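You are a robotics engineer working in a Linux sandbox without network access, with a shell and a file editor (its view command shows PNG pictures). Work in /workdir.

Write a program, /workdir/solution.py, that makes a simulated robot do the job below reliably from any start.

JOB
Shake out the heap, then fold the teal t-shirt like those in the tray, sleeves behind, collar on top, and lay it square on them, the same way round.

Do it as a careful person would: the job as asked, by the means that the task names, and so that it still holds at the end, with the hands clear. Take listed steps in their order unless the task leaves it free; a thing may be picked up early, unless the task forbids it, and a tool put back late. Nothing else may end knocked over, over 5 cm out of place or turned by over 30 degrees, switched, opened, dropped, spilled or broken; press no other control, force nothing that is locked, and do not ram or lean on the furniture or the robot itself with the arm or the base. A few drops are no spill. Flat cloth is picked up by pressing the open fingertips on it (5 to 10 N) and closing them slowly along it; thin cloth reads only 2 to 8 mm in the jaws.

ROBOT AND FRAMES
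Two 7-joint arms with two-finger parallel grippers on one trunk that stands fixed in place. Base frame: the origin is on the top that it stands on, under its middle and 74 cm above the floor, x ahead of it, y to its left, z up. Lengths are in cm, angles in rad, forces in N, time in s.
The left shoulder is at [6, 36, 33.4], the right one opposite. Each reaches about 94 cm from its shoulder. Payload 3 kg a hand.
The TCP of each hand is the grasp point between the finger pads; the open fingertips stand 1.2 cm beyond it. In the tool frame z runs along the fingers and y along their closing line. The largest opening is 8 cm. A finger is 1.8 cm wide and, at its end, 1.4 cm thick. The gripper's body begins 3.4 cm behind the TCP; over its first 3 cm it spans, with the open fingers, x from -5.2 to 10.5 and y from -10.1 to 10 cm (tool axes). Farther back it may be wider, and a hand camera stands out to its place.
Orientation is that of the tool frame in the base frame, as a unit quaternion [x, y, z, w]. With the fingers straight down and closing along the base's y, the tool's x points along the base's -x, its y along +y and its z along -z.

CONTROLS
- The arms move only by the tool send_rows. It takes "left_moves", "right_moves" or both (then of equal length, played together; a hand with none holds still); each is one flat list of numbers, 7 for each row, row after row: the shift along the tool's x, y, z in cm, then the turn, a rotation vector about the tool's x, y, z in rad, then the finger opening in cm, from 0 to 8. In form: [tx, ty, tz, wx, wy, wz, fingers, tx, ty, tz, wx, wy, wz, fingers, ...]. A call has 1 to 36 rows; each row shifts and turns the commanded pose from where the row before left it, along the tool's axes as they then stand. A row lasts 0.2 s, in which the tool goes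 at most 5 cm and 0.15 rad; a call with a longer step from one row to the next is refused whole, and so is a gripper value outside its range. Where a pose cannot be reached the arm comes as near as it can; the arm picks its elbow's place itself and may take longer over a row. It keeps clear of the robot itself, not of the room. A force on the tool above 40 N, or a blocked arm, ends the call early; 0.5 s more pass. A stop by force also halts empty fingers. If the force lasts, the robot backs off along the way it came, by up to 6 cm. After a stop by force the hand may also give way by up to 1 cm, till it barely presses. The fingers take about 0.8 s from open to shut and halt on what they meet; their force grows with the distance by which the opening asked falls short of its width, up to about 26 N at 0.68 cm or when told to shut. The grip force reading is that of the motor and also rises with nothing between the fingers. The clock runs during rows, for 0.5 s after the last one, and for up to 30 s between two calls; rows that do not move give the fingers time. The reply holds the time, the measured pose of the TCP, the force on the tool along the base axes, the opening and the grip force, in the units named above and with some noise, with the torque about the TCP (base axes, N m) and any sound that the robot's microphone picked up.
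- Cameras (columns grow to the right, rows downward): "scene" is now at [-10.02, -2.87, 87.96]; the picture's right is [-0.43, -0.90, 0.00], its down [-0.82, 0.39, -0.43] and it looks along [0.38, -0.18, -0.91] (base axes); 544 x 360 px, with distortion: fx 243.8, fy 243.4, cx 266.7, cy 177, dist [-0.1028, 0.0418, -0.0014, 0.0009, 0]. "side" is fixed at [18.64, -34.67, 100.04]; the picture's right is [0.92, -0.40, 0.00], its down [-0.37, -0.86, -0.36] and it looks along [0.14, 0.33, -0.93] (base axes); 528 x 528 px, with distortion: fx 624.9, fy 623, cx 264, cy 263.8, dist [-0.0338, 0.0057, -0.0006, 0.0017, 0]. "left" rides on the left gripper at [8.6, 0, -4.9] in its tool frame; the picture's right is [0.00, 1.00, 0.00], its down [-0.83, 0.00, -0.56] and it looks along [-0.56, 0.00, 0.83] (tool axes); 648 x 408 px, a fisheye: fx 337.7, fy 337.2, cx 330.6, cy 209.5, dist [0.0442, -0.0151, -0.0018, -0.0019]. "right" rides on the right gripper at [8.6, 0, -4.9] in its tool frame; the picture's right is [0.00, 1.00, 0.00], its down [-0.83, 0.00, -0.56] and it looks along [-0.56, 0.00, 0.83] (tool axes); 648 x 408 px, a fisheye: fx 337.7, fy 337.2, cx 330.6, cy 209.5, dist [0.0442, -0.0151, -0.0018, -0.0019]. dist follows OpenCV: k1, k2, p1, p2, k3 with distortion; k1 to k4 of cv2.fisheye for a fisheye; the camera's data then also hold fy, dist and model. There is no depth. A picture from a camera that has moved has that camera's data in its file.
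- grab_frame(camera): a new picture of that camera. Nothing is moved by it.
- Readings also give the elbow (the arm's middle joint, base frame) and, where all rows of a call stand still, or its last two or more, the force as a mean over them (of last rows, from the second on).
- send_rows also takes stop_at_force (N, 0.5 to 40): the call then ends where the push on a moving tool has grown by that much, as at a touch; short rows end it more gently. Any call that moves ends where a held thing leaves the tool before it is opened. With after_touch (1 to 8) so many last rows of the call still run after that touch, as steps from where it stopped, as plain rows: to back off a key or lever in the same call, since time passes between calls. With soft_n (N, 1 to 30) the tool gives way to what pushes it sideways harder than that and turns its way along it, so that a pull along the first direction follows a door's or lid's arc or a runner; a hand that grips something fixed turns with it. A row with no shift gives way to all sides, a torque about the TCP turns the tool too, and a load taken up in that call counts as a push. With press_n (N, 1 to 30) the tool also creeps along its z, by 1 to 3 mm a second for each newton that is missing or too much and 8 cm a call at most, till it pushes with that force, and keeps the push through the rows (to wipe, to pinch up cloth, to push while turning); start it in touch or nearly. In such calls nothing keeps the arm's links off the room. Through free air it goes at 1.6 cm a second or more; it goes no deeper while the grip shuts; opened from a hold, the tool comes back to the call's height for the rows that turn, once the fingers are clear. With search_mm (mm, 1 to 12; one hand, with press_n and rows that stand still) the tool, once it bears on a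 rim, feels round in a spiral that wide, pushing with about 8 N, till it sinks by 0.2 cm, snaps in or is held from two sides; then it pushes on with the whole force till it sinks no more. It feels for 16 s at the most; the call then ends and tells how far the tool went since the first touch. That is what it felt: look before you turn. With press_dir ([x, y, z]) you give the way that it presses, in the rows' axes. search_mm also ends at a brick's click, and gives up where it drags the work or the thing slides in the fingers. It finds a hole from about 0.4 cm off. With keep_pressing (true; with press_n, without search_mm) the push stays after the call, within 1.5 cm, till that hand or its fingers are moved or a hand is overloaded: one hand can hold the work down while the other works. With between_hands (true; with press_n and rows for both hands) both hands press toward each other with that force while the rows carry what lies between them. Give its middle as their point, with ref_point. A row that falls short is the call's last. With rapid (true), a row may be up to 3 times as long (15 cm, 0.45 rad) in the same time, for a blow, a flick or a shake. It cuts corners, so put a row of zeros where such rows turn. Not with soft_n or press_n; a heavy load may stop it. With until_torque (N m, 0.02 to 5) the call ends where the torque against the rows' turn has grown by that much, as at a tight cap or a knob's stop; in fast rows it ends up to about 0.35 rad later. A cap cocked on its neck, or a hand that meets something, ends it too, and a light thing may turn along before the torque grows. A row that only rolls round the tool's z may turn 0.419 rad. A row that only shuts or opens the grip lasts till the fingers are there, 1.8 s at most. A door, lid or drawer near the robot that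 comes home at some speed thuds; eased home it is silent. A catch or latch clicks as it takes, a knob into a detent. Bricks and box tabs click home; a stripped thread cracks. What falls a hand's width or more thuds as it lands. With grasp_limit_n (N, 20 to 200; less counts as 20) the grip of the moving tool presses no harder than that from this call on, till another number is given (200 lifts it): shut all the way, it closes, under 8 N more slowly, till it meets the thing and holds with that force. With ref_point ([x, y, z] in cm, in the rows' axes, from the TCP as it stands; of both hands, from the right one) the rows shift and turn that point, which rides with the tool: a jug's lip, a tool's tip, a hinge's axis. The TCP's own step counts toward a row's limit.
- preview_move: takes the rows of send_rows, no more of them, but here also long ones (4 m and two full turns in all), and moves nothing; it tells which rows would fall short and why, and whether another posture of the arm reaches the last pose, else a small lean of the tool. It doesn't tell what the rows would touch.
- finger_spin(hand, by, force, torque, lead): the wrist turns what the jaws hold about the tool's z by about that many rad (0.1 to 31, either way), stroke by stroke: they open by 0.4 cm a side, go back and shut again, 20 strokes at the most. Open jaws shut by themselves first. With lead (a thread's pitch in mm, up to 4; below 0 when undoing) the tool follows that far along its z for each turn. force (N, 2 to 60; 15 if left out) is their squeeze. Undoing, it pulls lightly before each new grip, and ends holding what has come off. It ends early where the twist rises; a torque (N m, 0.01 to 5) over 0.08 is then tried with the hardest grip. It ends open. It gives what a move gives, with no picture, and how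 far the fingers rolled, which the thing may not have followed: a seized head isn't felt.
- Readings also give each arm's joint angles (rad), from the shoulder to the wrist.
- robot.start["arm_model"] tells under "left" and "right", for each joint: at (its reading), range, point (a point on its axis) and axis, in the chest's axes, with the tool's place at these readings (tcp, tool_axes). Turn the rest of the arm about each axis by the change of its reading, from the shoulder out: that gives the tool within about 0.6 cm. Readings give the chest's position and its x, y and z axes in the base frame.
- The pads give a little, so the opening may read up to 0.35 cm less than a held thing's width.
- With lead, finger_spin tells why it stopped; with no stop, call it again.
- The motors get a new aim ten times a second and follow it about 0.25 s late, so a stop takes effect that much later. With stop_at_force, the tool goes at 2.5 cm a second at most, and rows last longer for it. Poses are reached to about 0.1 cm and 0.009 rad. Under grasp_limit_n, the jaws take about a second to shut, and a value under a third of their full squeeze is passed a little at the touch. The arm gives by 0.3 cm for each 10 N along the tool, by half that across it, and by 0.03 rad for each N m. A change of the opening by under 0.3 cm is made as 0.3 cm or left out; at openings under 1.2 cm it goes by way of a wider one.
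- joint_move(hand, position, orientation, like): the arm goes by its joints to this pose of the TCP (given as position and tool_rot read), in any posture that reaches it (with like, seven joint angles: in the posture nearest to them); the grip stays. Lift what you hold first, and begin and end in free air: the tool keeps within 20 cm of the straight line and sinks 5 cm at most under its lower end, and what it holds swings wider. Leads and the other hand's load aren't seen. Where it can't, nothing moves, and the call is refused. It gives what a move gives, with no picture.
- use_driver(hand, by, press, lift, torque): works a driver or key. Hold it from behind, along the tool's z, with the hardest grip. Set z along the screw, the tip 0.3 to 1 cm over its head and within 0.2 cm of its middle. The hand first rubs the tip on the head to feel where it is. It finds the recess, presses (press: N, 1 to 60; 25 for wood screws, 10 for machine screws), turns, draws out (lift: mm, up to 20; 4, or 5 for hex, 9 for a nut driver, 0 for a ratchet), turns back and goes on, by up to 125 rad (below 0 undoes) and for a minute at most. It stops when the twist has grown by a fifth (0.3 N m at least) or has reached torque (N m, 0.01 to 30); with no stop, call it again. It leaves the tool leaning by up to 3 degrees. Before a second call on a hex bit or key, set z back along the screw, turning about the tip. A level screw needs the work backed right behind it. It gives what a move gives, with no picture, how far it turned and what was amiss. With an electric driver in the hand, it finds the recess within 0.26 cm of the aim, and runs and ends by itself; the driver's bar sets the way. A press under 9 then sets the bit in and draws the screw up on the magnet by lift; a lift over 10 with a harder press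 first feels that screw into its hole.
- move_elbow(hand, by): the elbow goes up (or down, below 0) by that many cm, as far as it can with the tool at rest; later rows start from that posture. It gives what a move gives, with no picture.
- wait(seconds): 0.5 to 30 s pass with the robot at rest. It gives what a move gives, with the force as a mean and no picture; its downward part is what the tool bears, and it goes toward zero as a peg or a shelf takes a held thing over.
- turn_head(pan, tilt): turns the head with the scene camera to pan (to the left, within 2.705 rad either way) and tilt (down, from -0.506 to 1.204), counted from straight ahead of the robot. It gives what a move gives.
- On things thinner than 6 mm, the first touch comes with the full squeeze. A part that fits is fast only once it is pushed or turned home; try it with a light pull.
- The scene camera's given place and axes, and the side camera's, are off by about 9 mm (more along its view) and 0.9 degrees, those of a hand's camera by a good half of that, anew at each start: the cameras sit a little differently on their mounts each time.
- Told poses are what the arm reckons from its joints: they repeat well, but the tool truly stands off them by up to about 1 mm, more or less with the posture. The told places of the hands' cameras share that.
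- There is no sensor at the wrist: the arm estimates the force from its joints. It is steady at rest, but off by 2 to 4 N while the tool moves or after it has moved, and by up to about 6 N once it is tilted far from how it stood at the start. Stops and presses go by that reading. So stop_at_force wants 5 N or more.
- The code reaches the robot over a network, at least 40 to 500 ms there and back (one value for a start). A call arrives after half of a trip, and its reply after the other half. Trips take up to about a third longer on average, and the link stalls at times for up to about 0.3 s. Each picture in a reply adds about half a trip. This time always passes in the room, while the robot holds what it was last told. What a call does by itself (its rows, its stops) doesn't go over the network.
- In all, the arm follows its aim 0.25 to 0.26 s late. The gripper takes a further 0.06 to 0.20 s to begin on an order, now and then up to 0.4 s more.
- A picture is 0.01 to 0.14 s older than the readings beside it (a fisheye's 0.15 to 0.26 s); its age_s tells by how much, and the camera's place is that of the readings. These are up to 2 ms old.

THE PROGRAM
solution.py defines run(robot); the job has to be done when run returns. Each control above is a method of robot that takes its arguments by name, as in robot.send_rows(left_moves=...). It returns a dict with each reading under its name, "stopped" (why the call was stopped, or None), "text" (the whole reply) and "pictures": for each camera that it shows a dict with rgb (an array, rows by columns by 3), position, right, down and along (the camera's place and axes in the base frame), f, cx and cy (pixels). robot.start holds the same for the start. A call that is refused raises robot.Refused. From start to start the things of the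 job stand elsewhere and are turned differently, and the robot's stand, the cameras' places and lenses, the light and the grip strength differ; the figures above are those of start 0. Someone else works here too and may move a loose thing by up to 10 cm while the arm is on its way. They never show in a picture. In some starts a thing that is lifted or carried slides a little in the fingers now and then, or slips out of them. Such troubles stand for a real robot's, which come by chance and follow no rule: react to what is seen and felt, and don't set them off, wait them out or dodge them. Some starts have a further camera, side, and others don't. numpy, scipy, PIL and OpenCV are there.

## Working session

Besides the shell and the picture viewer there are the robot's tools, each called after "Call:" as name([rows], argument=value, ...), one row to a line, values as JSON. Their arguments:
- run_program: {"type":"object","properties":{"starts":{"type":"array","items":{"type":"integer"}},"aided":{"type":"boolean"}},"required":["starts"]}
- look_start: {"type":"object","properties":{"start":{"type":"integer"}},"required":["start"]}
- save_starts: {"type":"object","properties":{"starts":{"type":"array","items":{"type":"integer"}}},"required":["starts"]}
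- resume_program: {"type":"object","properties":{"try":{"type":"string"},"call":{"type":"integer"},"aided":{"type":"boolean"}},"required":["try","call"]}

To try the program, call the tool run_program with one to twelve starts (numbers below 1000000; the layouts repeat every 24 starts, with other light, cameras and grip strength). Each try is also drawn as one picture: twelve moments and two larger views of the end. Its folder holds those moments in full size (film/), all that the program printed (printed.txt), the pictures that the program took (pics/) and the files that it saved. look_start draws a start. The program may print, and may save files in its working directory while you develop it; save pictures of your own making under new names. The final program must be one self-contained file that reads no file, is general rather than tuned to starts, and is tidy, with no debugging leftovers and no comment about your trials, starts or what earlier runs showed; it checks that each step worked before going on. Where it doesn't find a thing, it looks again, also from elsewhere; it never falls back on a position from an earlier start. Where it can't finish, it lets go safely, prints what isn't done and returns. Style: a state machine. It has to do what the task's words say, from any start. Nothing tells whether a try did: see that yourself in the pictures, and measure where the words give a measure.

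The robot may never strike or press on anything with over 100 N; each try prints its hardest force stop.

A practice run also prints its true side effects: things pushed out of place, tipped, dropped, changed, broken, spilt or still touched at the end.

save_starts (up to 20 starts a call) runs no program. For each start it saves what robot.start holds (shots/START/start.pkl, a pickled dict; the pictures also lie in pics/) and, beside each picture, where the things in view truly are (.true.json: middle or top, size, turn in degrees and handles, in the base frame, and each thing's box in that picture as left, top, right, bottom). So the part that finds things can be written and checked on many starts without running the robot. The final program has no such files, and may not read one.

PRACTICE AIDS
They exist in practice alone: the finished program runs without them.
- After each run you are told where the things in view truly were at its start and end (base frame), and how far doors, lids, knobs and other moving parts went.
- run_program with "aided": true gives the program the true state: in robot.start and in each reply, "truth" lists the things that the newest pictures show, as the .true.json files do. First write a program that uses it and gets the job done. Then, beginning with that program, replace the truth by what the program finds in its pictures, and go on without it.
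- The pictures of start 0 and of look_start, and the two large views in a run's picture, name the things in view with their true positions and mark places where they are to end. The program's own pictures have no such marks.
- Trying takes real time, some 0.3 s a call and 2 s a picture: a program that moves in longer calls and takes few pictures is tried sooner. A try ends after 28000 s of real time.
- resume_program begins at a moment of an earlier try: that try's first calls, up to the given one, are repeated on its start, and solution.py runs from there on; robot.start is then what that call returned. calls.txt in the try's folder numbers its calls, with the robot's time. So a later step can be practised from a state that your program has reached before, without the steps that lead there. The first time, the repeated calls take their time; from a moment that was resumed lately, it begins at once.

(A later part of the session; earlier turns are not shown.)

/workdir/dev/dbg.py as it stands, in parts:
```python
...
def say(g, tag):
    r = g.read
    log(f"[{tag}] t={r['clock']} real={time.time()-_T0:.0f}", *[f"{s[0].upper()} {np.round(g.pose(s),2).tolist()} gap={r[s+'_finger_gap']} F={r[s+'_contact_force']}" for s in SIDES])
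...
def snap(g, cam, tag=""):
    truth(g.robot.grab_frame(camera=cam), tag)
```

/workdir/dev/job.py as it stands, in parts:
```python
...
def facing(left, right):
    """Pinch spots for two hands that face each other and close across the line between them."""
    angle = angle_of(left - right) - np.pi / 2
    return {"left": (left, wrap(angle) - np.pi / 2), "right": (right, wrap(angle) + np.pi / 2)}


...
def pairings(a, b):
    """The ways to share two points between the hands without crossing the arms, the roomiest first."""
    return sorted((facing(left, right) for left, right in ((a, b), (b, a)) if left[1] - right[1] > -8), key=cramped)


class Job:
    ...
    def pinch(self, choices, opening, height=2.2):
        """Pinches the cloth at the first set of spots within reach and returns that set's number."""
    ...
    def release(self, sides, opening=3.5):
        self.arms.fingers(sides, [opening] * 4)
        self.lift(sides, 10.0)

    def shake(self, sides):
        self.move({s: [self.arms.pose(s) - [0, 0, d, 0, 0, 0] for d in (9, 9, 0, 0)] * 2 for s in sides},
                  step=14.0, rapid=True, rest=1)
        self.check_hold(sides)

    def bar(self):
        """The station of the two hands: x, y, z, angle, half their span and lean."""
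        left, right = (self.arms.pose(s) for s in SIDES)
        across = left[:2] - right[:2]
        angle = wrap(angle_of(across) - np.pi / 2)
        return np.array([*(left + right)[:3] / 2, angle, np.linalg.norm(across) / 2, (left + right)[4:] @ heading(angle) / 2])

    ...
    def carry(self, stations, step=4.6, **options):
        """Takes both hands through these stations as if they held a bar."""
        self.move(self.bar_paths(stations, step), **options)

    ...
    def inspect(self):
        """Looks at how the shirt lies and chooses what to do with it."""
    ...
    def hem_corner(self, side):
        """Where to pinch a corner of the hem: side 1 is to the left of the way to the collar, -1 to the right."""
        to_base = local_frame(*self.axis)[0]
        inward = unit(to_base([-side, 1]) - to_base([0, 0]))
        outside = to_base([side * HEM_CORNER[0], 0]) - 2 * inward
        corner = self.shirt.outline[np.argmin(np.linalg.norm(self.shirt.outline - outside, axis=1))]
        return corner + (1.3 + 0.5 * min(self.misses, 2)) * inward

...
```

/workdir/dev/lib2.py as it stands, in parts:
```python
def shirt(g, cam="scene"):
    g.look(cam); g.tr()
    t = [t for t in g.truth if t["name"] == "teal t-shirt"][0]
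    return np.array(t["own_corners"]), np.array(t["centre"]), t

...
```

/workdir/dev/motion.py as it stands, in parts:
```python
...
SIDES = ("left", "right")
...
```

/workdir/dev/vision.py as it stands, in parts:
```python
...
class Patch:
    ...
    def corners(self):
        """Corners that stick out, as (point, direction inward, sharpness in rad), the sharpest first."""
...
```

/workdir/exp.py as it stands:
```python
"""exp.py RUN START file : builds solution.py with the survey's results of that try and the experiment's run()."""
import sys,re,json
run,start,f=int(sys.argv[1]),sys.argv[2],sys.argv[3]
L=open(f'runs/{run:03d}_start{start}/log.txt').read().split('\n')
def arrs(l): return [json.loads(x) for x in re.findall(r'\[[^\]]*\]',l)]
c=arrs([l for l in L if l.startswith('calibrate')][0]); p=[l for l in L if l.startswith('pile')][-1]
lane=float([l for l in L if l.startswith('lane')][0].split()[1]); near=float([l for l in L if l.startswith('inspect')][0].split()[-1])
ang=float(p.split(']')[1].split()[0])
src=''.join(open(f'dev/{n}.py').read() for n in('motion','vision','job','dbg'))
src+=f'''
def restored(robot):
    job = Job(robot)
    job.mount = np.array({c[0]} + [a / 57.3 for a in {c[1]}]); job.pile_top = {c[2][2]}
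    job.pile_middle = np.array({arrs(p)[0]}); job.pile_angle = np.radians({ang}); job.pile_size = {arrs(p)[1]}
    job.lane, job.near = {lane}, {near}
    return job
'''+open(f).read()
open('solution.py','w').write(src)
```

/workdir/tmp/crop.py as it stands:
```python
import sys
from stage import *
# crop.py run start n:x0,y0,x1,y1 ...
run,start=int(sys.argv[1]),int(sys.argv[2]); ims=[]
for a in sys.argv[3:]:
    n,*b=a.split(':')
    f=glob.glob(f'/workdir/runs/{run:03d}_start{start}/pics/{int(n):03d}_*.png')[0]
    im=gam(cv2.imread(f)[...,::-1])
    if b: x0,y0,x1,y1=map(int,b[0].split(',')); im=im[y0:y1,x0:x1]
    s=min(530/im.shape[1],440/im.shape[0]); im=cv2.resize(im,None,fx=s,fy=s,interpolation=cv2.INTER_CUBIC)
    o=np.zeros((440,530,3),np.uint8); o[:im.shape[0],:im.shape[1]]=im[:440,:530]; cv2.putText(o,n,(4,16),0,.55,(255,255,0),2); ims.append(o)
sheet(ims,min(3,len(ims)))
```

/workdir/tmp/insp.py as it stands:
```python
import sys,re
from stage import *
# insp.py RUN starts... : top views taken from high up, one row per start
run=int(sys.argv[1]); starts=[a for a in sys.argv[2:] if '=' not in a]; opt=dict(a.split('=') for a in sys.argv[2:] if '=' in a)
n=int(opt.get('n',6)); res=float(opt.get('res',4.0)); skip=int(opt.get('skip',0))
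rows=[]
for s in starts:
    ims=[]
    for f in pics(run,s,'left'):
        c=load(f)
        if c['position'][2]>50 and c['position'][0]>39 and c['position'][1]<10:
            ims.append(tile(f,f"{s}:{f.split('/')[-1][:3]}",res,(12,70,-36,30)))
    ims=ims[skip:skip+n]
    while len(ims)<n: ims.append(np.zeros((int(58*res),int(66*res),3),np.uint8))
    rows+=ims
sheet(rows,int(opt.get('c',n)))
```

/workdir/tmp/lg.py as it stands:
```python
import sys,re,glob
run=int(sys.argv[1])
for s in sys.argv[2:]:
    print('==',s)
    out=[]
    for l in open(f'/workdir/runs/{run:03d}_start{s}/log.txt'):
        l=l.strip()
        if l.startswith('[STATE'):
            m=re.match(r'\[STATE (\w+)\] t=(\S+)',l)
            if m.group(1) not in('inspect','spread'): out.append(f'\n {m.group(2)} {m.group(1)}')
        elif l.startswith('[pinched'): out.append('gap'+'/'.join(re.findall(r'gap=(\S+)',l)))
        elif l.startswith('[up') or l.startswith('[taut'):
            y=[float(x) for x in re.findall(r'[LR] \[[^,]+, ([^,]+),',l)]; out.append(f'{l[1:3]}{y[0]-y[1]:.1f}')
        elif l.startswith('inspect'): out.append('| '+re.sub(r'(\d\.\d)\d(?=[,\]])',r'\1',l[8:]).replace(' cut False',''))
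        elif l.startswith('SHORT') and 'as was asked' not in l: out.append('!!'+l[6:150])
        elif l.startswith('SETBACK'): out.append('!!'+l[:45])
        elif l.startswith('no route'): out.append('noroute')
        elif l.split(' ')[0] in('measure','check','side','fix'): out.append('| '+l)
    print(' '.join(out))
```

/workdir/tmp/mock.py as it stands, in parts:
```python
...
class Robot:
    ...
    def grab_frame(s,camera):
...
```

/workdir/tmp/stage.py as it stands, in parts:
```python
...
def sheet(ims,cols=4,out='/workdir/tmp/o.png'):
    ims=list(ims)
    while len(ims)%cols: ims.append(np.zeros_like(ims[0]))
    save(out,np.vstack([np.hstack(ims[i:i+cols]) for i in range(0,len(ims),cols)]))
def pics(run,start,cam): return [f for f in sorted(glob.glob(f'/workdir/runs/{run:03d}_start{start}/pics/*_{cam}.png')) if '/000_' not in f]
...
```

```bash
cd /workdir && python3 tmp/lg.py 024 0 1 2 3 4 5 6 7 8 9 10 11 | sed -e 's/ near 2[0-9.]*//g' -e 's/stopped in row/row/' -e 's/the force on the tool passed.*is now t/40N/' | grep -v -E "survey|shake_out gap" | cut -c1-230; cd tmp; sed -i "s/c\['position'\]\[0\]>39 and c\['position'\]\[1\]<10/c['position'][0]>39 and c['position'][1]<10 and int(f.split('\/')[-1][:3])>38/" insp.py; python3 insp.py 024 0 1 2 3 n=6 res=4 && cp o.png o1.png && python3 insp.py 024 4 5 6 8 n=6 res=4 && cp o.png o2.png
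```

```text
== 0

 54.2 take_end gap0.4/0.36 up47.7 | area 1070.08 hem [44.8, -24.3] 104.71 1.08 neck -0.57 38.38 0.73 motif 0.0 
 84.8 take_corners gap0.33/0.33 up33.7 | area 1359.92 hem [46.5, -24.8] 102.8 0.4 neck 1.73 40.81 0.44 motif 0.0 
 126.9 take_hem noroute gap0.63/0.3 up28.3 | area 1373.0 hem [16.7, -4.5] -0.01 0.24 neck -0.59 41.58 0.47 motif 22.56 
 167.0 take_side gap0.4/0.26 up35.5 | area 1389.8 hem [47.3, -24.6] 100.13 0.34 neck 1.28 41.23 0.43 motif 0.0 
 202.0 take_hem gap0.36/0.26 up28.6 | area 1384.4 hem [18.8, -3.9] -0.51 0.32 neck 0.65 41.05 0.41 motif 0.0 
 235.9 pull_sleeves gap0.43/0.33 | area 1179.2 hem [24.1, 0.1] -0.55 0.23 neck -1.1 35.51 0.55 motif 0.0
== 1

 46.4 take_end gap0.36/0.39 up47.5 | area 1042.68 hem [43.2, -24.3] 102.73 0.99 neck 17.08 2.65 0.91 motif 0.0 
 72.7 take_corners gap0.36/0.26 up32.7 | area 1373.44 hem [46.0, -24.0] 103.29 0.3 neck 1.0 40.77 0.43 motif 0.0 
 111.3 take_hem noroute gap0.34/0.29 up28.9 | area 1423.6 hem [16.4, -4.0] -3.35 0.29 neck -0.67 41.6 0.54 motif 21.6 
 145.4 take_side gap0.31/0.0 !!SETBACK the cloth is not in the fingers | area 1432.32 hem [16.6, -4.1] -0.83 0.33 neck -1.19 41.4 0.53 motif 21.12 
 169.5 take_side gap0.34/0.34 up32.4 | area 1411.68 hem [46.6, -24.6] 100.59 0.34 neck 1.68 41.16 0.45 motif 0.0 
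 199.7 take_hem gap0.65/0.65 up28.7 | area 1398.24 hem [17.1, -3.7] -3.08 0.47 neck 1.66 41.16 0.45 motif 0.0 
 231.4 fold_sides | side 1 [16.01, 34.64] gap0.42/0.23 | side -1 [17.73, 34.77] gap0.26/0.34 
 257.3 fold_hem | measure [16.55, -4.59] 0.01 width 18.62 length 43.65 out 0.97 gap0.21/0.44 
 278.2 stack | measure [38.59, -5.23] 0.02 width 19.92 length 23.72 out 0.56 gap0.7/0.65 
 307.2 check
== 2

 45.3 take_end !!row 8 (right hand): the force on the tool passed its limit at 40 N (the readings are from after the stop); the commanded pose is now  gap0.58/0.34 up45.5 | area 959.72 hem [41.0, -27.6] 101.99 1.26 neck -4.43 37.1
 81.8 take_corners gap0.29/0.34 up26.9 | area 1273.96 hem [47.7, -25.3] 100.52 1.02 neck 3.3 38.09 0.44 motif 0.0 
 120.2 take_corners gap0.41/0.77 up41.5 | area 1038.6 hem [52.4, -12.6] 174.79 0.37 neck -12.5 30.8 0.65 motif 0.0 
 151.0 take_side noroute gap0.27/0.34 up32.9 | area 1369.32 hem [35.3, -26.6] 77.07 0.44 neck -1.45 39.64 0.56 motif 20.56 
 181.7 take_side gap0.61/0.4 up29.6 | area 1290.32 hem [36.7, -24.6] 84.67 0.33 neck -2.58 39.09 0.51 motif 0.0
== 3

 52.2 take_end gap0.36/0.39 up47.2 | area 1002.4 hem [44.0, -23.6] 105.3 1.1 neck -1.54 37.52 0.82 motif 0.0 
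 80.8 take_corners gap0.31/0.29 up32.6 | area 1398.04 hem [46.4, -24.8] 101.29 0.49 neck 2.46 40.86 0.6 motif 0.0 
 124.0 take_hem gap0.29/0.78 up28.4 | area 1364.36 hem [18.1, -4.0] 3.14 0.41 neck 2.56 40.53 0.57 motif 0.0 
 162.6 pull_sleeves gap0.47/0.47 !!row 7 (left hand): the held thing left the tool; the commanded pose is now the measured one [] !!SETBACK stopped in row 7 (left hand): the hel | area 1306.2 hem [20.0, -5.4] 1.76 0.48 neck 0.5 37
 183.3 take_side gap0.31/0.44 up31.7 | area 1417.6 hem [32.9, 14.6] -83.35 0.39 neck 1.5 40.55 0.55 motif 0.0 
 213.5 take_hem gap0.75/0.31 up28.9 | area 1378.04 hem [17.3, -3.6] 0.26 0.59 neck 2.11 40.62 0.57 motif 0.0 
 245.1 fold_sides | side 1 [17.37, 33.9] gap0.6/0.18 | side -1 [18.53, 33.66] gap0.23/0.34 
 274.6 fold_hem | measure [16.63, -4.09] 0.06 width 18.1 length 43.5 out 0.53 !!row 18 (left hand): the arm was blocked (arm near the other arm); the commanded pose is now the measured one [] !!SETBACK stopped in row 18 (left hand
== 4

 54.8 take_end gap0.58/0.32 up44.6 | area 971.28 hem [52.3, 0.7] -152.16 1.54 neck 8.1 31.51 0.5 motif 0.0 
 83.7 take_corners gap0.2/0.29 up31.7 | area 1422.48 hem [50.9, -25.1] 105.65 0.59 neck 1.97 40.95 0.4 motif 0.0 
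 125.2 take_hem gap0.29/0.26 up28.6 | area 1403.64 hem [21.5, -4.2] 3.72 0.64 neck 2.21 40.77 0.42 motif 0.0 
 168.3 take_side gap0.41/0.35 up35.0 | area 1478.36 hem [37.1, 14.8] -83.34 0.42 neck 1.1 41.37 0.37 motif 0.0 
 201.6 take_hem gap0.23/0.49 up28.8 | area 1420.2 hem [22.3, -3.7] -2.3 0.45 neck 0.99 41.79 0.47 motif 0.0 
 234.1 pull_sleeves gap0.43/0.38 | area 1365.36 hem [24.1, -4.9] -6.7 0.46 neck -0.11 39.72 0.45 motif 0.0
== 5

 54.6 take_end gap0.55/0.31 up48.2 | area 1026.92 hem [43.6, -24.6] 103.22 1.04 neck -1.02 38.08 0.75 motif 0.0 
 82.7 take_corners gap0.27/0.31 up32.5 | area 1307.68 hem [47.8, -22.7] 108.62 0.64 neck -0.4 37.9 0.51 motif 0.0 
 124.8 take_hem noroute gap0.31/0.31 up28.0 | area 1260.56 hem [19.1, -4.1] 0.81 0.25 neck 0.58 37.64 0.59 motif 20.92 
 164.2 take_side gap0.39/0.43 up26.4 | area 1124.48 hem [46.9, -21.6] 102.61 0.6 neck 8.93 31.09 1.0 motif 0.0 
 198.5 take_hem gap0.43/0.55 up28.4 | area 1182.08 hem [17.0, -3.3] 3.18 0.45 neck 2.57 34.74 0.49 motif 0.0
== 6

 54.0 take_end gap0.39/0.31 up47.9 | area 1056.0 hem [43.1, -25.6] 101.72 1.03 neck 0.66 38.18 0.78 motif 0.0 
 82.6 take_corners gap0.27/0.2 up33.9 | area 1466.56 hem [48.8, -24.8] 99.94 0.28 neck 1.41 41.46 0.37 motif 0.0 
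 123.8 take_hem gap0.27/0.23 up28.8 | area 1435.2 hem [22.1, -5.1] 2.27 0.37 neck -0.07 41.91 0.42 motif 0.0 
 156.9 fold_sides | side 1 [17.02, 35.03] gap0.43/0.23 | side -1 [17.57, 35.07] !!row 4 (left hand): the arm was blocked (arm near the other arm); the commanded pose is now the measured one [] !!SETBACK stopped in row 4 (left hand
 181.5 take_corners gap0.35/0.27 up42.7 | area 1108.96 hem [37.5, -26.6] 100.55 0.94 neck -2.6 40.22 0.94 motif 0.0 
 213.9 take_corners gap0.39/0.23 up29.6 | area 1302.6 hem [61.7, 0.1] -159.58 0.65 neck -2.28 40.87 0.82 motif 0.0
== 7

 55.6 take_end gap0.34/0.41 up48.6 | area 1066.32 hem [43.2, -31.1] 100.55 0.98 neck -0.74 38.5 0.69 motif 0.0 
 84.0 take_corners noroute gap0.32/0.76 up31.5 | area 1428.6 hem [26.6, -7.0] -20.15 0.36 neck 0.79 41.53 0.4 motif 0.0 
 116.8 take_hem gap0.74/0.77 up28.2 | area 1431.64 hem [21.7, -9.5] 2.54 0.41 neck 0.85 41.76 0.43 motif 0.0 
 149.6 fold_sides | side 1 [16.98, 36.53] gap0.58/0.72 | side -1 [18.2, 34.45] !!row 12 (right hand): the force on the tool passed its limit at 40 N (the readings are from after the stop); the commanded pose is now !!SETBACK stopp
 169.0 take_corners gap0.5/0.65 up42.2 | area 1139.6 hem [49.6, -32.2] 77.4 0.97 neck 3.17 41.22 0.7 motif 0.0 
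 201.8 take_corners gap0.32/0.27 up31.1 | area 1425.8 hem [61.9, -6.3] -161.24 0.45 neck -1.43 41.09 0.6 motif 0.0
== 8

 54.4 take_end gap0.41/0.31 up46.0 | area 946.48 hem [54.0, -4.5] -170.66 1.51 neck 11.85 -0.98 1.94 motif 0.0 
 85.5 take_corners gap0.4/0.72 up30.6 | area 1227.04 hem [44.8, -22.7] 96.37 0.56 neck 3.94 36.55 0.68 motif 0.0 
 129.7 take_hem gap0.38/0.41 up28.3 | area 1279.4 hem [16.7, -2.2] -0.94 0.62 neck 4.77 37.93 0.58 motif 0.0 
 167.0 take_side gap0.47/0.79 up28.6 | area 1323.04 hem [33.3, -24.6] 87.76 0.72 neck 0.72 40.06 0.42 motif 0.0 
 202.0 take_hem gap0.43/0.34 up28.6 | area 1336.44 hem [16.7, -3.1] 4.02 0.66 neck 3.48 39.88 0.52 motif 0.0
== 9

 46.0 take_end gap0.35/0.3 up47.2 | area 1008.88 hem [45.5, -23.6] 106.26 1.07 neck 16.58 9.12 0.75 motif 0.0 
 71.3 take_corners gap0.3/0.22 up33.8 | area 1323.92 hem [44.9, -23.3] 98.06 0.7 neck 3.95 39.76 0.42 motif 0.0 
 108.9 take_hem gap0.3/0.22 up28.9 | area 1376.44 hem [18.8, -4.4] 0.49 0.33 neck 0.95 41.16 0.7 motif 0.0 
 149.2 fold_sides | side 1 [15.08, 37.28] gap0.35/0.19 | side -1 [17.05, 34.07] gap0.35/0.38 
 175.7 fold_hem | measure [18.59, -4.72] 0.04 width 18.62 length 43.31 out 0.95 gap0.24/0.22 
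 196.8 stack | measure [40.96, -5.72] 0.17 width 19.5 length 24.37 out 0.82 gap0.76/0.81 
 225.7 check
== 10

 45.9 take_end gap0.66/0.35 up48.4 | area 1020.0 hem [54.4, -5.9] -170.22 1.55 neck 14.73 10.49 1.02 motif 0.0 
 73.1 take_corners gap0.31/0.78 up31.7 | area 1341.28 hem [44.5, -23.3] 99.49 0.48 neck 1.9 40.12 0.39 motif 0.0 
 110.7 take_hem gap0.55/0.78 up28.7 | area 1377.36 hem [17.6, -4.3] -0.0 0.37 neck 0.63 41.48 0.47 motif 0.0 
 143.0 fold_sides | side 1 [14.74, 36.28] gap0.55/0.59 | side -1 [16.51, 34.98] gap0.66/0.31 
 169.8 fold_hem | measure [17.4, -4.48] 0.01 width 19.59 length 43.81 out 0.7 gap0.47/0.35 
 191.9 stack | measure [39.41, -4.12] -0.01 width 19.84 length 22.27 out 0.54 gap0.74/0.74 
 224.6 check
== 11

 57.2 take_end gap0.58/0.78 up46.8 | area 1070.72 hem [43.7, -29.4] 101.4 0.96 neck -0.9 38.13 0.72 motif 0.0 
 88.6 take_corners gap0.34/0.37 up32.0 | area 1429.76 hem [51.2, -29.9] 105.21 0.57 neck 2.55 40.79 0.35 motif 0.0 
 130.5 take_hem noroute noroute !!SETBACK no place to pinch is within reach | area 1428.16 hem [51.2, -29.8] 105.29 0.56 neck 2.41 40.7 0.37 motif 0.0 
 136.4 take_hem noroute noroute !!SETBACK no place to pinch is within reach | area 1429.12 hem [51.2, -29.9] 105.14 0.57 neck 2.34 40.77 0.37 motif 0.0 
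 142.5 take_hem noroute noroute !!SETBACK no place to pinch is within reach | area 1428.84 hem [51.2, -29.9] 105.25 0.57 neck 2.44 40.73 0.36 motif 0.0 
 148.5 take_hem noroute noroute !!SETBACK no place to pinch is within reach
```

View /workdir/tmp/o1.png

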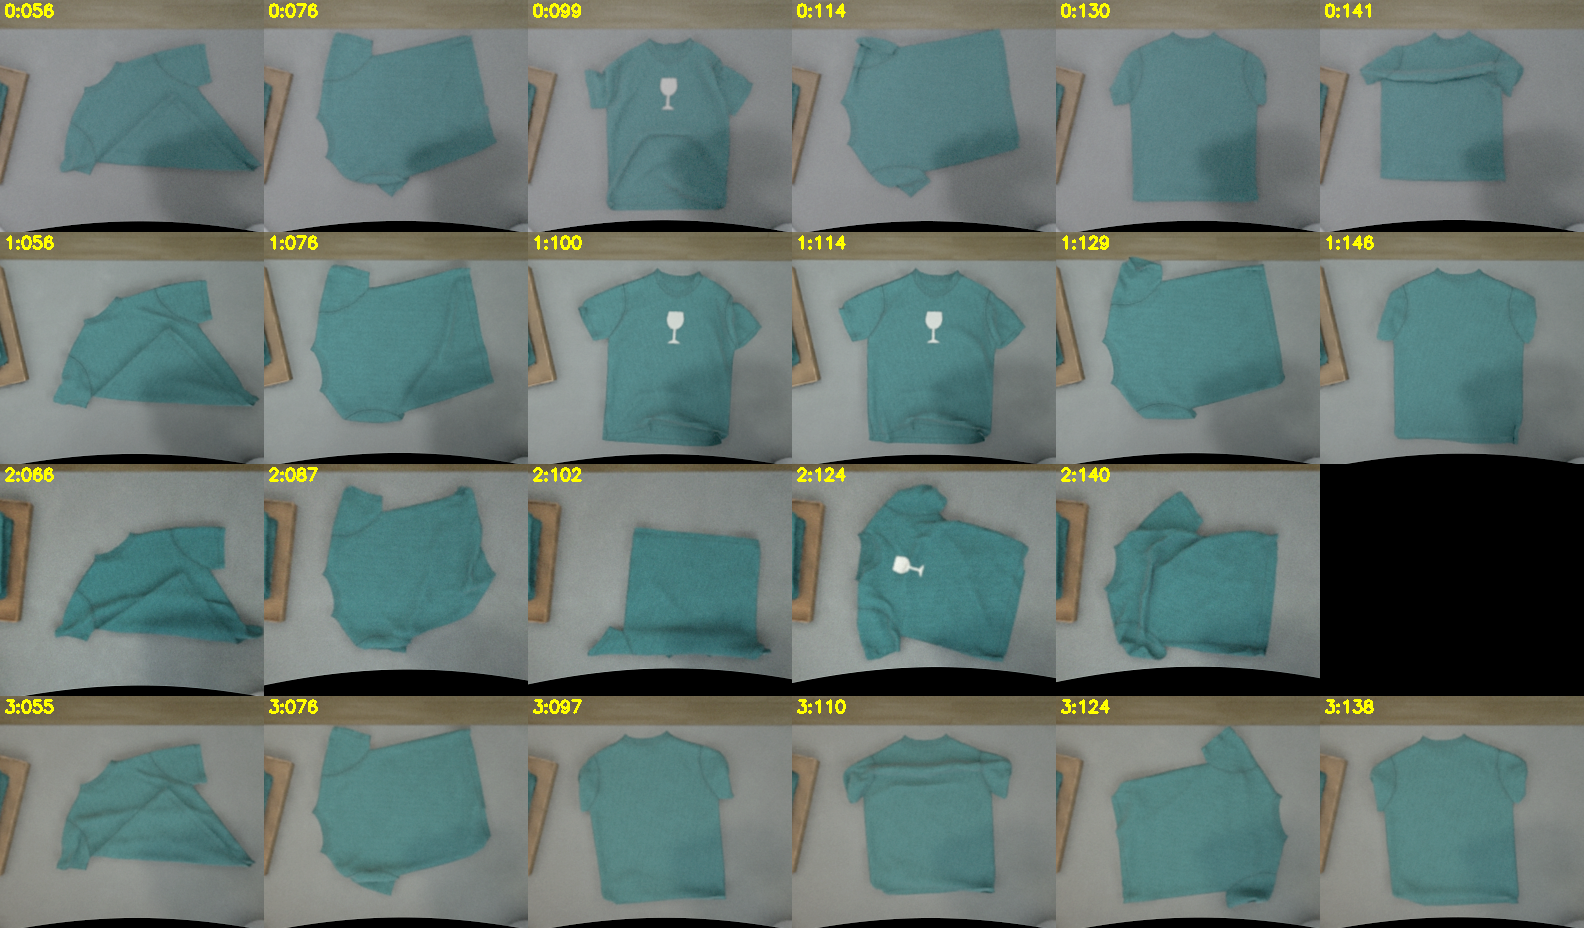

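View /workdir/tmp/o2.png

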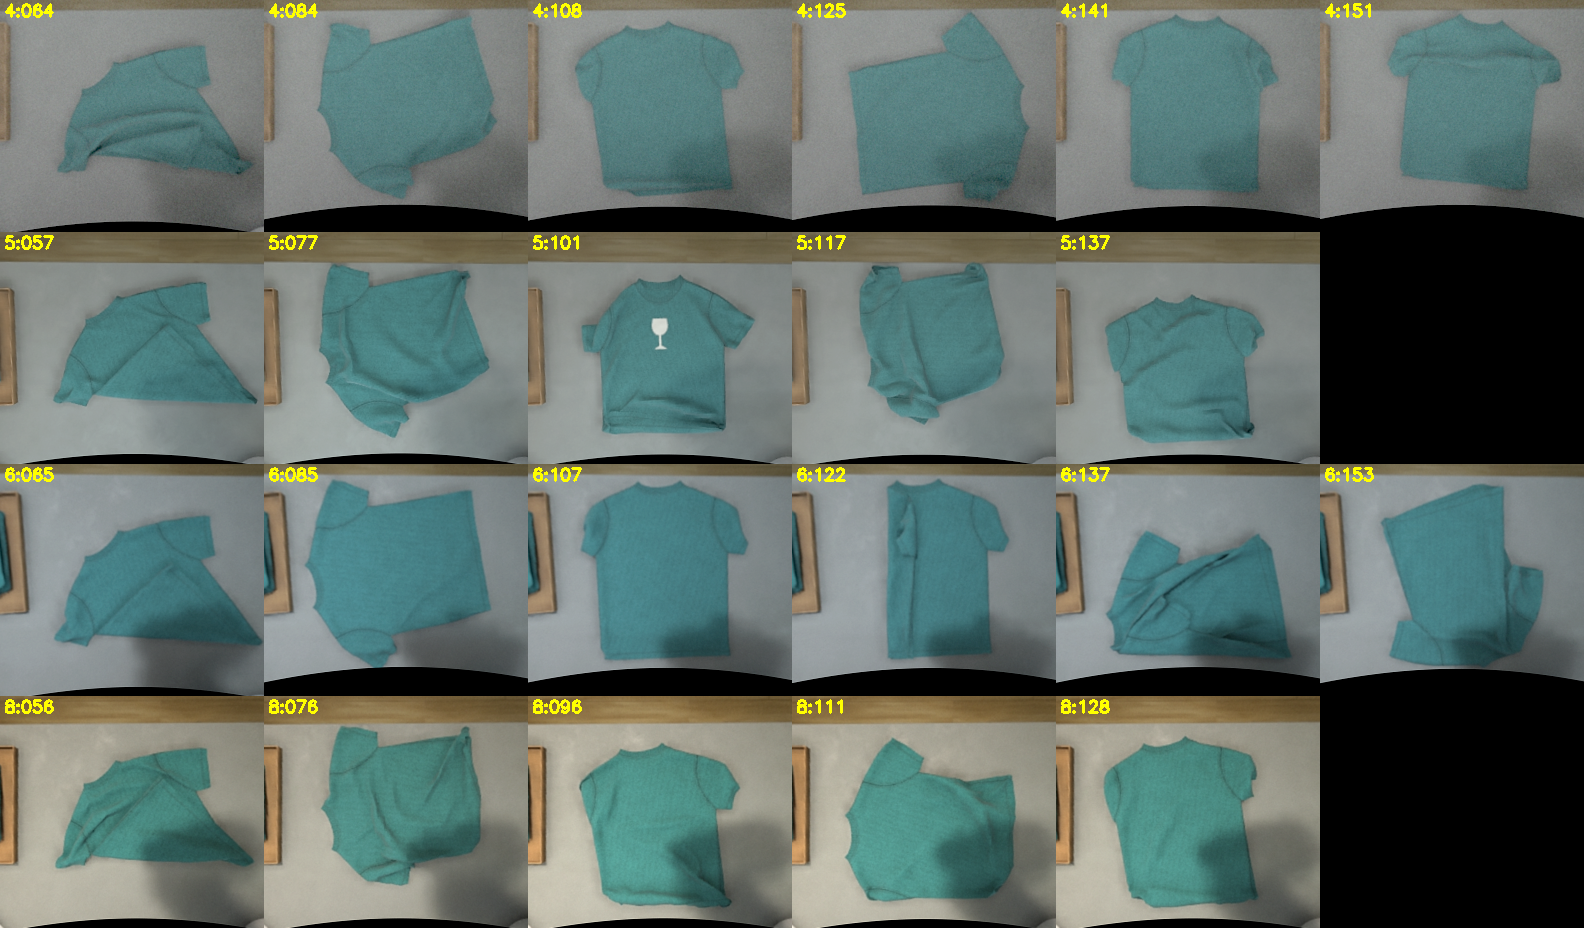

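```bash
cd /workdir/tmp && cat > fin.py <<'E'
import sys
from stage import *
# fin.py RUN starts... : strip, packet, on pile (top, side) for finished tries
run=int(sys.argv[1]); ims=[]
def fit(im,tag):
    im=im.astype(np.float32); m=np.median(im[...,1]); im=np.clip((im/m)**1.3*125,0,255).astype(np.uint8)
    s=min(390/im.shape[1],310/im.shape[0]); im=cv2.resize(im,None,fx=s,fy=s,interpolation=cv2.INTER_CUBIC)
    o=np.zeros((310,390,3),np.uint8); o[:im.shape[0],:im.shape[1]]=im[:310,:390]; cv2.putText(o,tag,(4,16),0,.55,(255,255,0),2); return o
for s in sys.argv[2:]:
    P=pics(run,s,'left'); rd=lambda f:cv2.imread(f)[...,::-1]
    for f,b in((P[-5],(200,0,450,290)),(P[-3],(170,10,480,290)),(P[-2],(170,10,480,290)),(P[-1],(170,60,560,380))):
        ims.append(fit(rd(f)[b[1]:b[3],b[0]:b[2]],s+':'+f.split('/')[-1][:3]))
sheet(ims,4)
E
python3 fin.py 24 1 9 10; for s in 1 9 10; do grep TRUTH ../runs/024_start$s/log.txt | tail -4 | grep -o "'top_z': [0-9.]*" | tr '\n' ' '; echo; done; grep -h -E "^(SHORT|no route)" ../runs/024_start{0,3,6,7,11}/log.txt | cut -c1-520 | awk '!s[substr($0,1,60)]++' | head -12
```

```text
'top_z': 3.6 'top_z': 5.0 'top_z': 5.0 'top_z': 8.6 
'top_z': 3.5 'top_z': 4.7 'top_z': 4.7 'top_z': 8.4 
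'top_z': 4.3 'top_z': 4.4 'top_z': 4.4 'top_z': 8.1 
no route {'left': [34.42, -26.38, 2.2, 0.23, 0.0, 0.0], 'right': [59.84, -20.41, 2.2, 3.37, -0.0, -0.0]} left hand would fall short: row 2, 3 (row 2: the arm would meet the other arm; short by 0.6 cm and 0.0 rad; another posture of the arm reaches the last pose)
SHORT stopped in row 7 (left hand): the held thing left the tool; the commanded pose is now the measured one [] 
SHORT stopped in row 18 (left hand): the arm was blocked (arm near the other arm); the commanded pose is now the measured one [] 
SHORT stopped in row 4 (left hand): the arm was blocked (arm near the other arm); the commanded pose is now the measured one [] 
no route {'left': [56.1, -27.64, 2.2, -2.74, 0.14, 0.06], 'right': [27.8, -39.55, 2.2, 0.4, -0.14, -0.06]} left hand would fall short: row 8 (row 8: the arm would meet the other arm; short by 1.8 cm and 0.0 rad; no clear posture reaches the last pose from here; it does with the tool turned by [-0.192, -0.489, -0.052] rad about the base axes)
SHORT stopped in row 12 (right hand): the force on the tool passed its limit at 40 N (the readings are from after the stop); the commanded pose is now the measured one [] 
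no route {'left': [39.18, -29.82, 2.2, 0.19, 0.0, 0.0], 'right': [63.95, -24.99, 2.2, 3.33, -0.0, -0.0]} left hand would fall short: row 2 (row 2: the arm would meet the other arm; short by 3.8 cm and 0.035 rad; another posture of the arm reaches the last pose)
no route {'left': [63.95, -24.99, 2.2, -2.95, 0.05, 0.01], 'right': [39.18, -29.82, 2.2, 0.19, 0.0, 0.0]} left hand would fall short: row 7, 8 (row 7: the arm is stretched; short by 4.0 cm and 0.192 rad; no clear posture reaches the last pose from here)
no route {'left': [39.64, -29.53, 2.2, 0.21, 0.0, 0.0], 'right': [63.53, -24.52, 2.2, 3.35, -0.0, -0.0]} left hand would fall short: row 2 (row 2: the arm would meet the other arm; short by 3.8 cm and 0.035 rad; another posture of the arm reaches the last pose)
no route {'left': [63.53, -24.52, 2.2, -2.94, -0.0, -0.0], 'right': [39.64, -29.53, 2.2, 0.21, 0.0, 0.0]} left hand would fall short: row 7, 8 (row 7: the arm is stretched; short by 4.0 cm and 0.157 rad; no clear posture reaches the last pose from here)
no route {'left': [39.76, -29.0, 2.2, 0.2, 0.0, 0.0], 'right': [63.12, -24.25, 2.2, 3.34, -0.0, -0.0]} left hand would fall short: row 3 (row 3: the arm would meet the other arm; short by 1.3 cm and 0.017 rad; another posture of the arm reaches the last pose)
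no route {'left': [63.12, -24.25, 2.2, -2.94, -0.0, -0.0], 'right': [39.76, -29.0, 2.2, 0.2, 0.0, 0.0]} left hand would fall short: row 7, 8 (row 7: the arm is stretched; short by 3.9 cm and 0.157 rad; no clear posture reaches the last pose from here)
```

View /workdir/tmp/o.png

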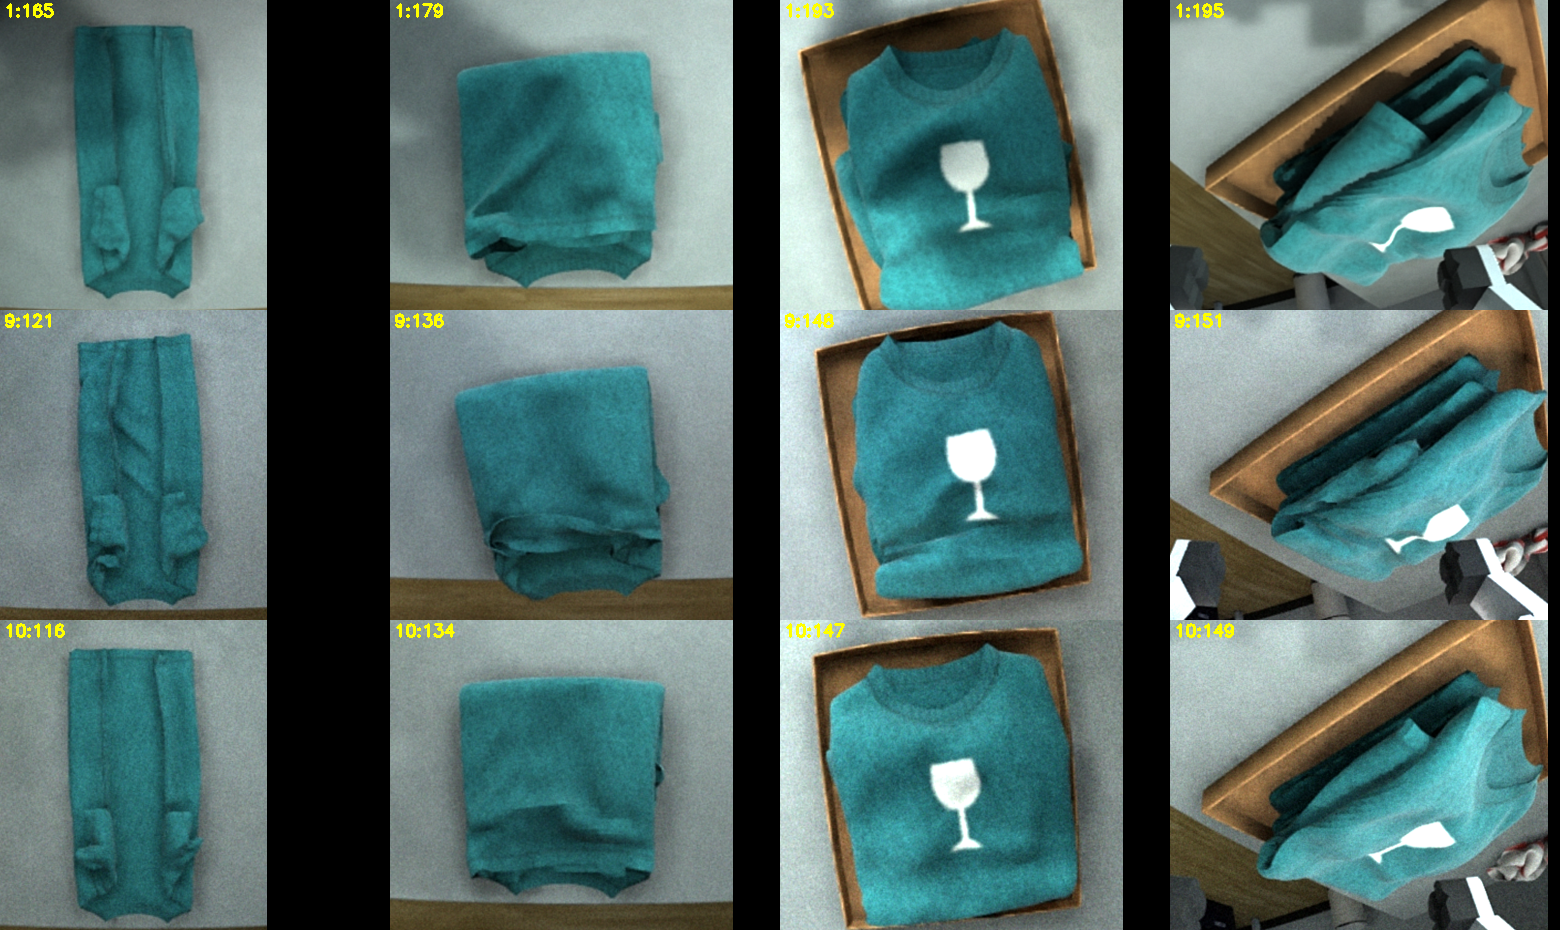

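```bash
cd /workdir && for r in runs/01[1-9]_start3 runs/020_start3; do [ -f $r/log.txt ] && echo $r $(grep -o "'top_z': [0-9.]*" $r/log.txt | cut -d' ' -f2 | tr '\n' ' '); done; for r in runs/01[1-9]_start3 runs/020_start3; do echo $r $(ls $r/pics | grep png | grep -v ^000 | tr '\n' ' ' | sed 's/.png//g'); done; awk '$2>76 && $2<86' runs/024_start5/calls.txt
```

```text
runs/011_start3 2.7 3.9 3.9
runs/013_start3 3.9 3.8 9.9
runs/014_start3 3.9 3.9 9.5
runs/015_start3 3.9 3.9 8.4
runs/016_start3 3.9 10.3
runs/017_start3 3.9 8.4
runs/018_start3
runs/019_start3
runs/020_start3 8.4
runs/011_start3 054_left 056_left 078_left 085_side 090_left 091_side 095_side 098_right 099_scene 100_side 102_scene
runs/013_start3 079_left 082_left 089_side 093_left 094_side 099_side 102_right 103_scene 104_side 107_scene 108_side 110_scene 111_side 113_scene 114_side 118_left 119_side 122_left 124_left
runs/014_start3 080_left 083_left 095_left 096_side 104_side 106_scene 107_side 108_left 110_scene 111_side 113_scene 114_side 116_scene 117_side 123_left 124_side 126_left
runs/015_start3 080_left 083_left 093_left 101_scene 102_left 103_right 106_scene 107_left 109_scene 110_left 112_left 118_left 119_side 121_left
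runs/016_start3 094_left 097_left 104_left 105_right 107_left 110_left 112_left 114_left 116_left 118_left 121_left 123_left 125_left 127_left 130_left 132_left 140_left 141_side 143_left 144_left
runs/017_start3 095_left 097_left 105_left 106_right 108_left 110_left 113_left 115_left 117_left 119_left 121_left 124_left 126_left 128_left 130_left 132_left 141_left 142_side 144_left 145_left
runs/018_start3 097_side 098_left 103_left 104_right 106_left 107_right 110_left 111_right
runs/019_start3 098_side 099_left 106_left 107_right 109_left 110_right 113_left 114_right
runs/020_start3 098_side 099_left 108_left 109_right 110_scene 112_left 114_left 116_left 119_left 121_left 123_left 131_left 132_left 135_left
41 76.7 s send_rows
42 78.4 s send_rows
43 78.7 s preview_move
44 82.7 s send_rows
45 83.1 s grab_frame
46 83.7 s preview_move
```

```bash
cd /workdir && cat > ex/b1.py <<'E'
def run(robot):
    job = restored(robot); A = job.arms
    job.inspect()
    cs = [(p + 1.7 * d) for p, d, sharp in job.shirt.corners()]
    L = min(cs, key=lambda c: np.linalg.norm(c - [28, 16])); R = min(cs, key=lambda c: np.linalg.norm(c - [57, -20]))
    job.pinch([facing(L, R)], 4.0)
    x, y, z, angle, now, _ = job.bar(); half = now + 0.8; lane = -5
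    job.carry([(x, y, z + 9, angle, now, 0), (48, lane, 43, 0, half, 0)], rest=1)
    job.shake(SIDES); say(A, "up")
    job.carry([(28, lane, 37, 0, half, 0)], rest=3); snap(A, "left")
    job.carry([(50, lane, 15, 0, half, 0)], rest=1); snap(A, "left"); robot.grab_frame(camera="scene")
    job.carry([(55, lane, 9, 0, half, 0)], rest=1); snap(A, "left")
    job.carry([(59, lane, 3, 0, half, 0)], rest=1); snap(A, "left")
    job.release(SIDES)
    job.inspect()
E
python3 exp.py 24 5 ex/b1.py
```

```text
(no output)
```

Call:
resume_program(try="024_start5", call=44, aided=true)

```text
start 5: the program ran to its end; ended at 119 s after 22 calls; force stops 0; side effects: none; picture: runs/025_start5/film.png
truly, at the start (base frame, cm): teal t-shirt middle [27.4, -26.2, 3.2], its own corners (two of the hem, then the upper outer ends) [[35.3, -26.9, 0.1], [28.0, -26.6, 0.1], [23.9, -15.7, 0.1], [31.7, -34.6, 0.1]], the middle of its top edge [19.4, -22.7, 0.5], 20% lying open
truly, at the end (base frame, cm): teal t-shirt middle [50.1, -5.0, 0.9], its own corners (two of the hem, then the upper outer ends) [[29.2, -20.4, 0.2], [30.2, 10.0, 0.2], [58.9, 18.5, 1.5], [62.3, -28.2, 0.2]], the middle of its top edge [64.0, -5.5, 0.2], 78% lying open
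```

```bash
cd /workdir; cut -c1-260 runs/025_start5/log.txt; cat runs/025_start5/calls.txt | tail -23 | tr '\n' ';'; cd tmp; python3 crop.py 025 5 $(ls ../runs/025_start5/pics | grep png | grep -v ^000 | cut -c1-3 | tail -6)
```

```text
  TRUTH  {'centre': [38.2, -8.5, 0.5], 'top_z': 2.2, 'own_corners': [[27.8, -35.1, 0.8], [47.1, -11.9, 1.0], [28.4, 15.6, 0.4], [57.9, -20.4, 0.4]], 'neck': [50.5, 4.3, 0.5], 'lies_open': 0.69}
inspect area 1027.32 cut False hem [43.46, -24.43] 102.55 1.04 neck -0.82 37.88 0.72 motif 0.0 near 21.0
[pinched] t=92.9 real=325 L [28.1, 15.23, 1.54, -0.91, -0.0, -0.0] gap=0.55 F=[1.9, 0.5, 6.7] R [56.23, -20.39, 1.51, 2.23, -0.0, -0.0] gap=0.35 F=[0.5, 0.3, 4.8]
[up] t=99.9 real=370 L [47.99, 18.21, 42.85, -1.57, 0.0, 0.01] gap=0.51 F=[0.1, -0.5, -0.9] R [47.88, -28.68, 42.67, 1.57, 0.0, 0.0] gap=0.35 F=[0.4, 1.6, 0.6]
  TRUTH  {'centre': [27.5, -5.0, 25.0], 'top_z': 37.8, 'own_corners': [[29.1, -20.4, 3.8], [27.9, 10.5, 5.1], [27.9, 18.6, 36.3], [27.7, -29.8, 36.3]], 'neck': [31.9, -5.2, 27.2], 'lies_open': 0.18}
  TRUTH  {'centre': [45.6, -5.0, 6.0], 'top_z': 15.5, 'own_corners': [[29.2, -20.4, 0.2], [30.1, 9.9, 0.2], [50.0, 18.4, 14.1], [49.9, -29.7, 13.8]], 'neck': [54.3, -5.2, 5.0], 'lies_open': 0.57}
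  TRUTH  {'centre': [48.6, -5.0, 2.5], 'top_z': 9.6, 'own_corners': [[29.2, -20.4, 0.2], [30.2, 10.0, 0.2], [55.1, 18.4, 8.3], [55.2, -29.6, 8.0]], 'neck': [60.6, -5.2, 0.2], 'lies_open': 0.7}
  TRUTH  {'centre': [50.1, -5.0, 0.9], 'top_z': 4.2, 'own_corners': [[29.2, -20.4, 0.2], [30.2, 10.0, 0.2], [59.0, 18.5, 2.3], [59.1, -29.6, 2.0]], 'neck': [63.9, -5.5, 0.2], 'lies_open': 0.77}
  TRUTH  {'centre': [50.1, -5.0, 0.9], 'top_z': 4.3, 'own_corners': [[29.2, -20.4, 0.2], [30.2, 10.0, 0.2], [58.9, 18.5, 1.5], [62.3, -28.2, 0.2]], 'neck': [64.0, -5.5, 0.2], 'lies_open': 0.78}
inspect area 1157.6 cut False hem [29.24, -4.64] -1.67 0.4 neck 1.1 33.3 0.55 motif 0.0 near 21.0
44 82.7 s send_rows;45 83.1 s preview_move;46 84.3 s send_rows;47 84.7 s grab_frame;48 85.3 s preview_move;49 89.9 s send_rows;50 92.9 s send_rows;51 97.3 s send_rows;52 99.9 s send_rows;53 103.0 s send_rows;54 103.3 s grab_frame;55 106.1 s send_rows;56 106.5 s grab_frame;57 107.0 s grab_frame;58 108.6 s send_rows;59 109.0 s grab_frame;60 110.6 s send_rows;61 110.9 s grab_frame;62 112.7 s send_rows;63 114.2 s send_rows;64 114.5 s preview_move;65 118.5 s send_rows;66 118.9 s grab_frame;
```

View /workdir/tmp/o.png

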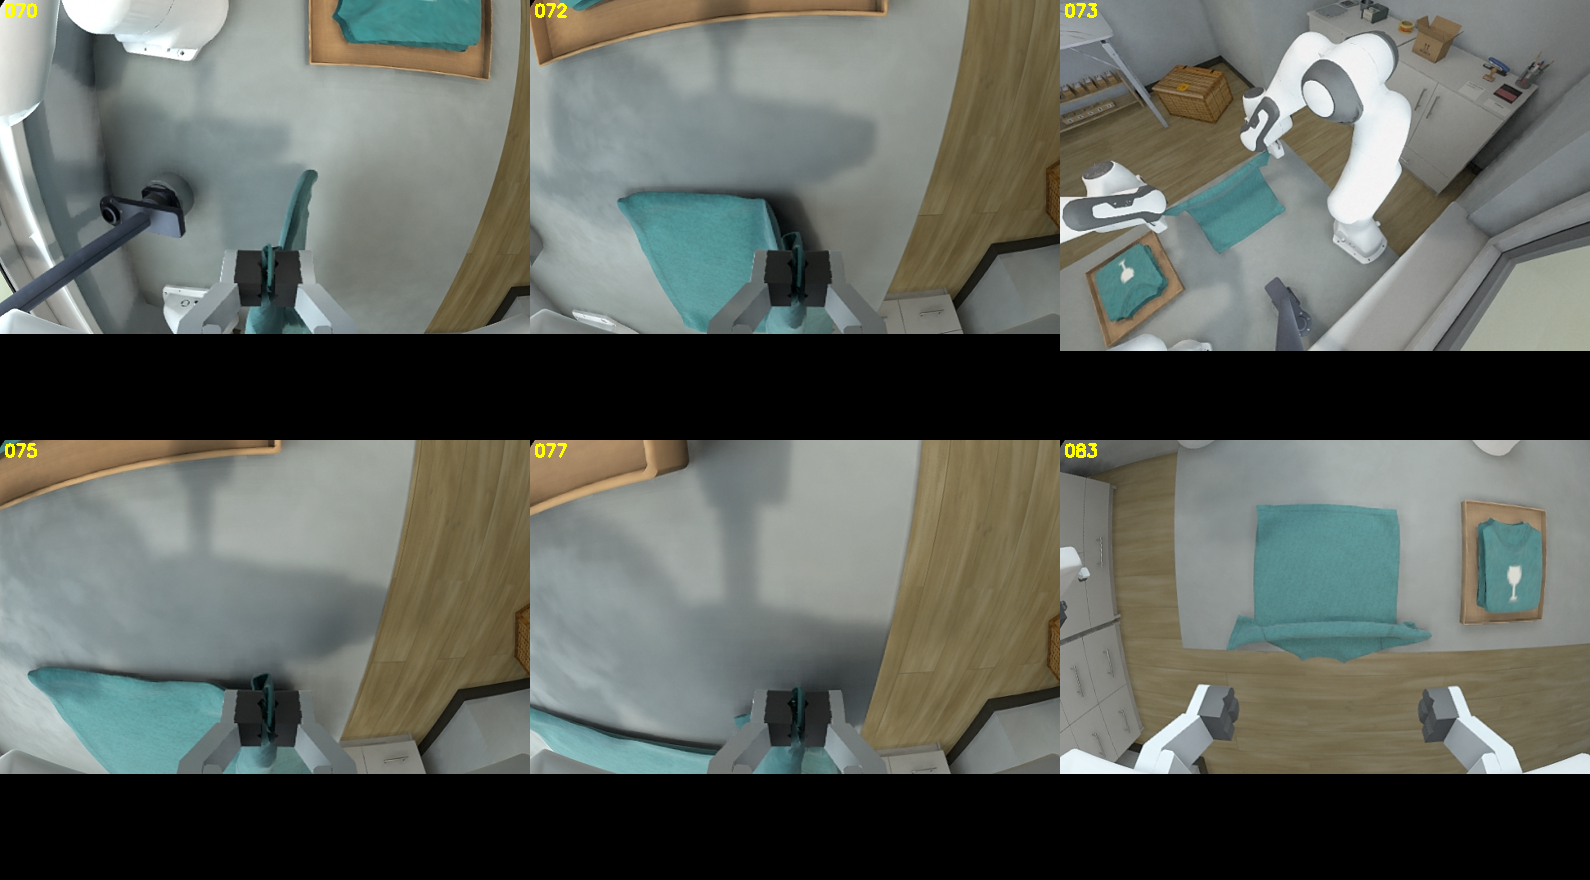

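```bash
cd /workdir && cat > ex/b2.py <<'E'
def run(robot):
    job = restored(robot); A = job.arms
    half = job.bar()[4]; lane = -5
    job.carry([(24, lane, 37, 0, half, 0)], rest=3); snap(A, "left")
    job.carry([(47, lane, 15, 0, half, 0), (53, lane, 8, 0, half, 0), (56.5, lane, 3, 0, half, 0)], rest=1); snap(A, "left")
    job.carry([(59, lane, 2.2, 0, half, 0)], rest=1); snap(A, "left")
    job.release(SIDES)
    job.inspect()
    job.pinch(pairings(job.hem_corner(1), job.hem_corner(-1)), 3.0)
    x, y, z, angle, now, _ = job.bar()
    job.carry([(x - 1, y, 2.8, angle, now, 0), (21, lane, 2.8, 0, now, 0)], 2.0, rest=1)
    job.release(SIDES, 3.0)
    job.inspect()
E
python3 exp.py 24 5 ex/b2.py
```

```text
(no output)
```

Call:
resume_program(try="025_start5", call=52, aided=true)

```text
start 5: the program ran to its end; ended at 149 s after 25 calls; force stops 0; side effects: none; picture: runs/026_start5/film.png
truly, at the start (base frame, cm): teal t-shirt middle [27.4, -26.2, 3.2], its own corners (two of the hem, then the upper outer ends) [[35.3, -26.9, 0.1], [28.0, -26.6, 0.1], [23.9, -15.7, 0.1], [31.7, -34.6, 0.1]], the middle of its top edge [19.4, -22.7, 0.5], 20% lying open
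truly, at the end (base frame, cm): teal t-shirt middle [19.1, -5.6, 1.9], its own corners (two of the hem, then the upper outer ends) [[18.2, 1.5, 0.9], [17.7, -18.9, 1.5], [21.5, 13.9, 1.8], [12.0, 5.1, 0.9]], the middle of its top edge [13.6, -5.4, 2.7], 24% lying open
```

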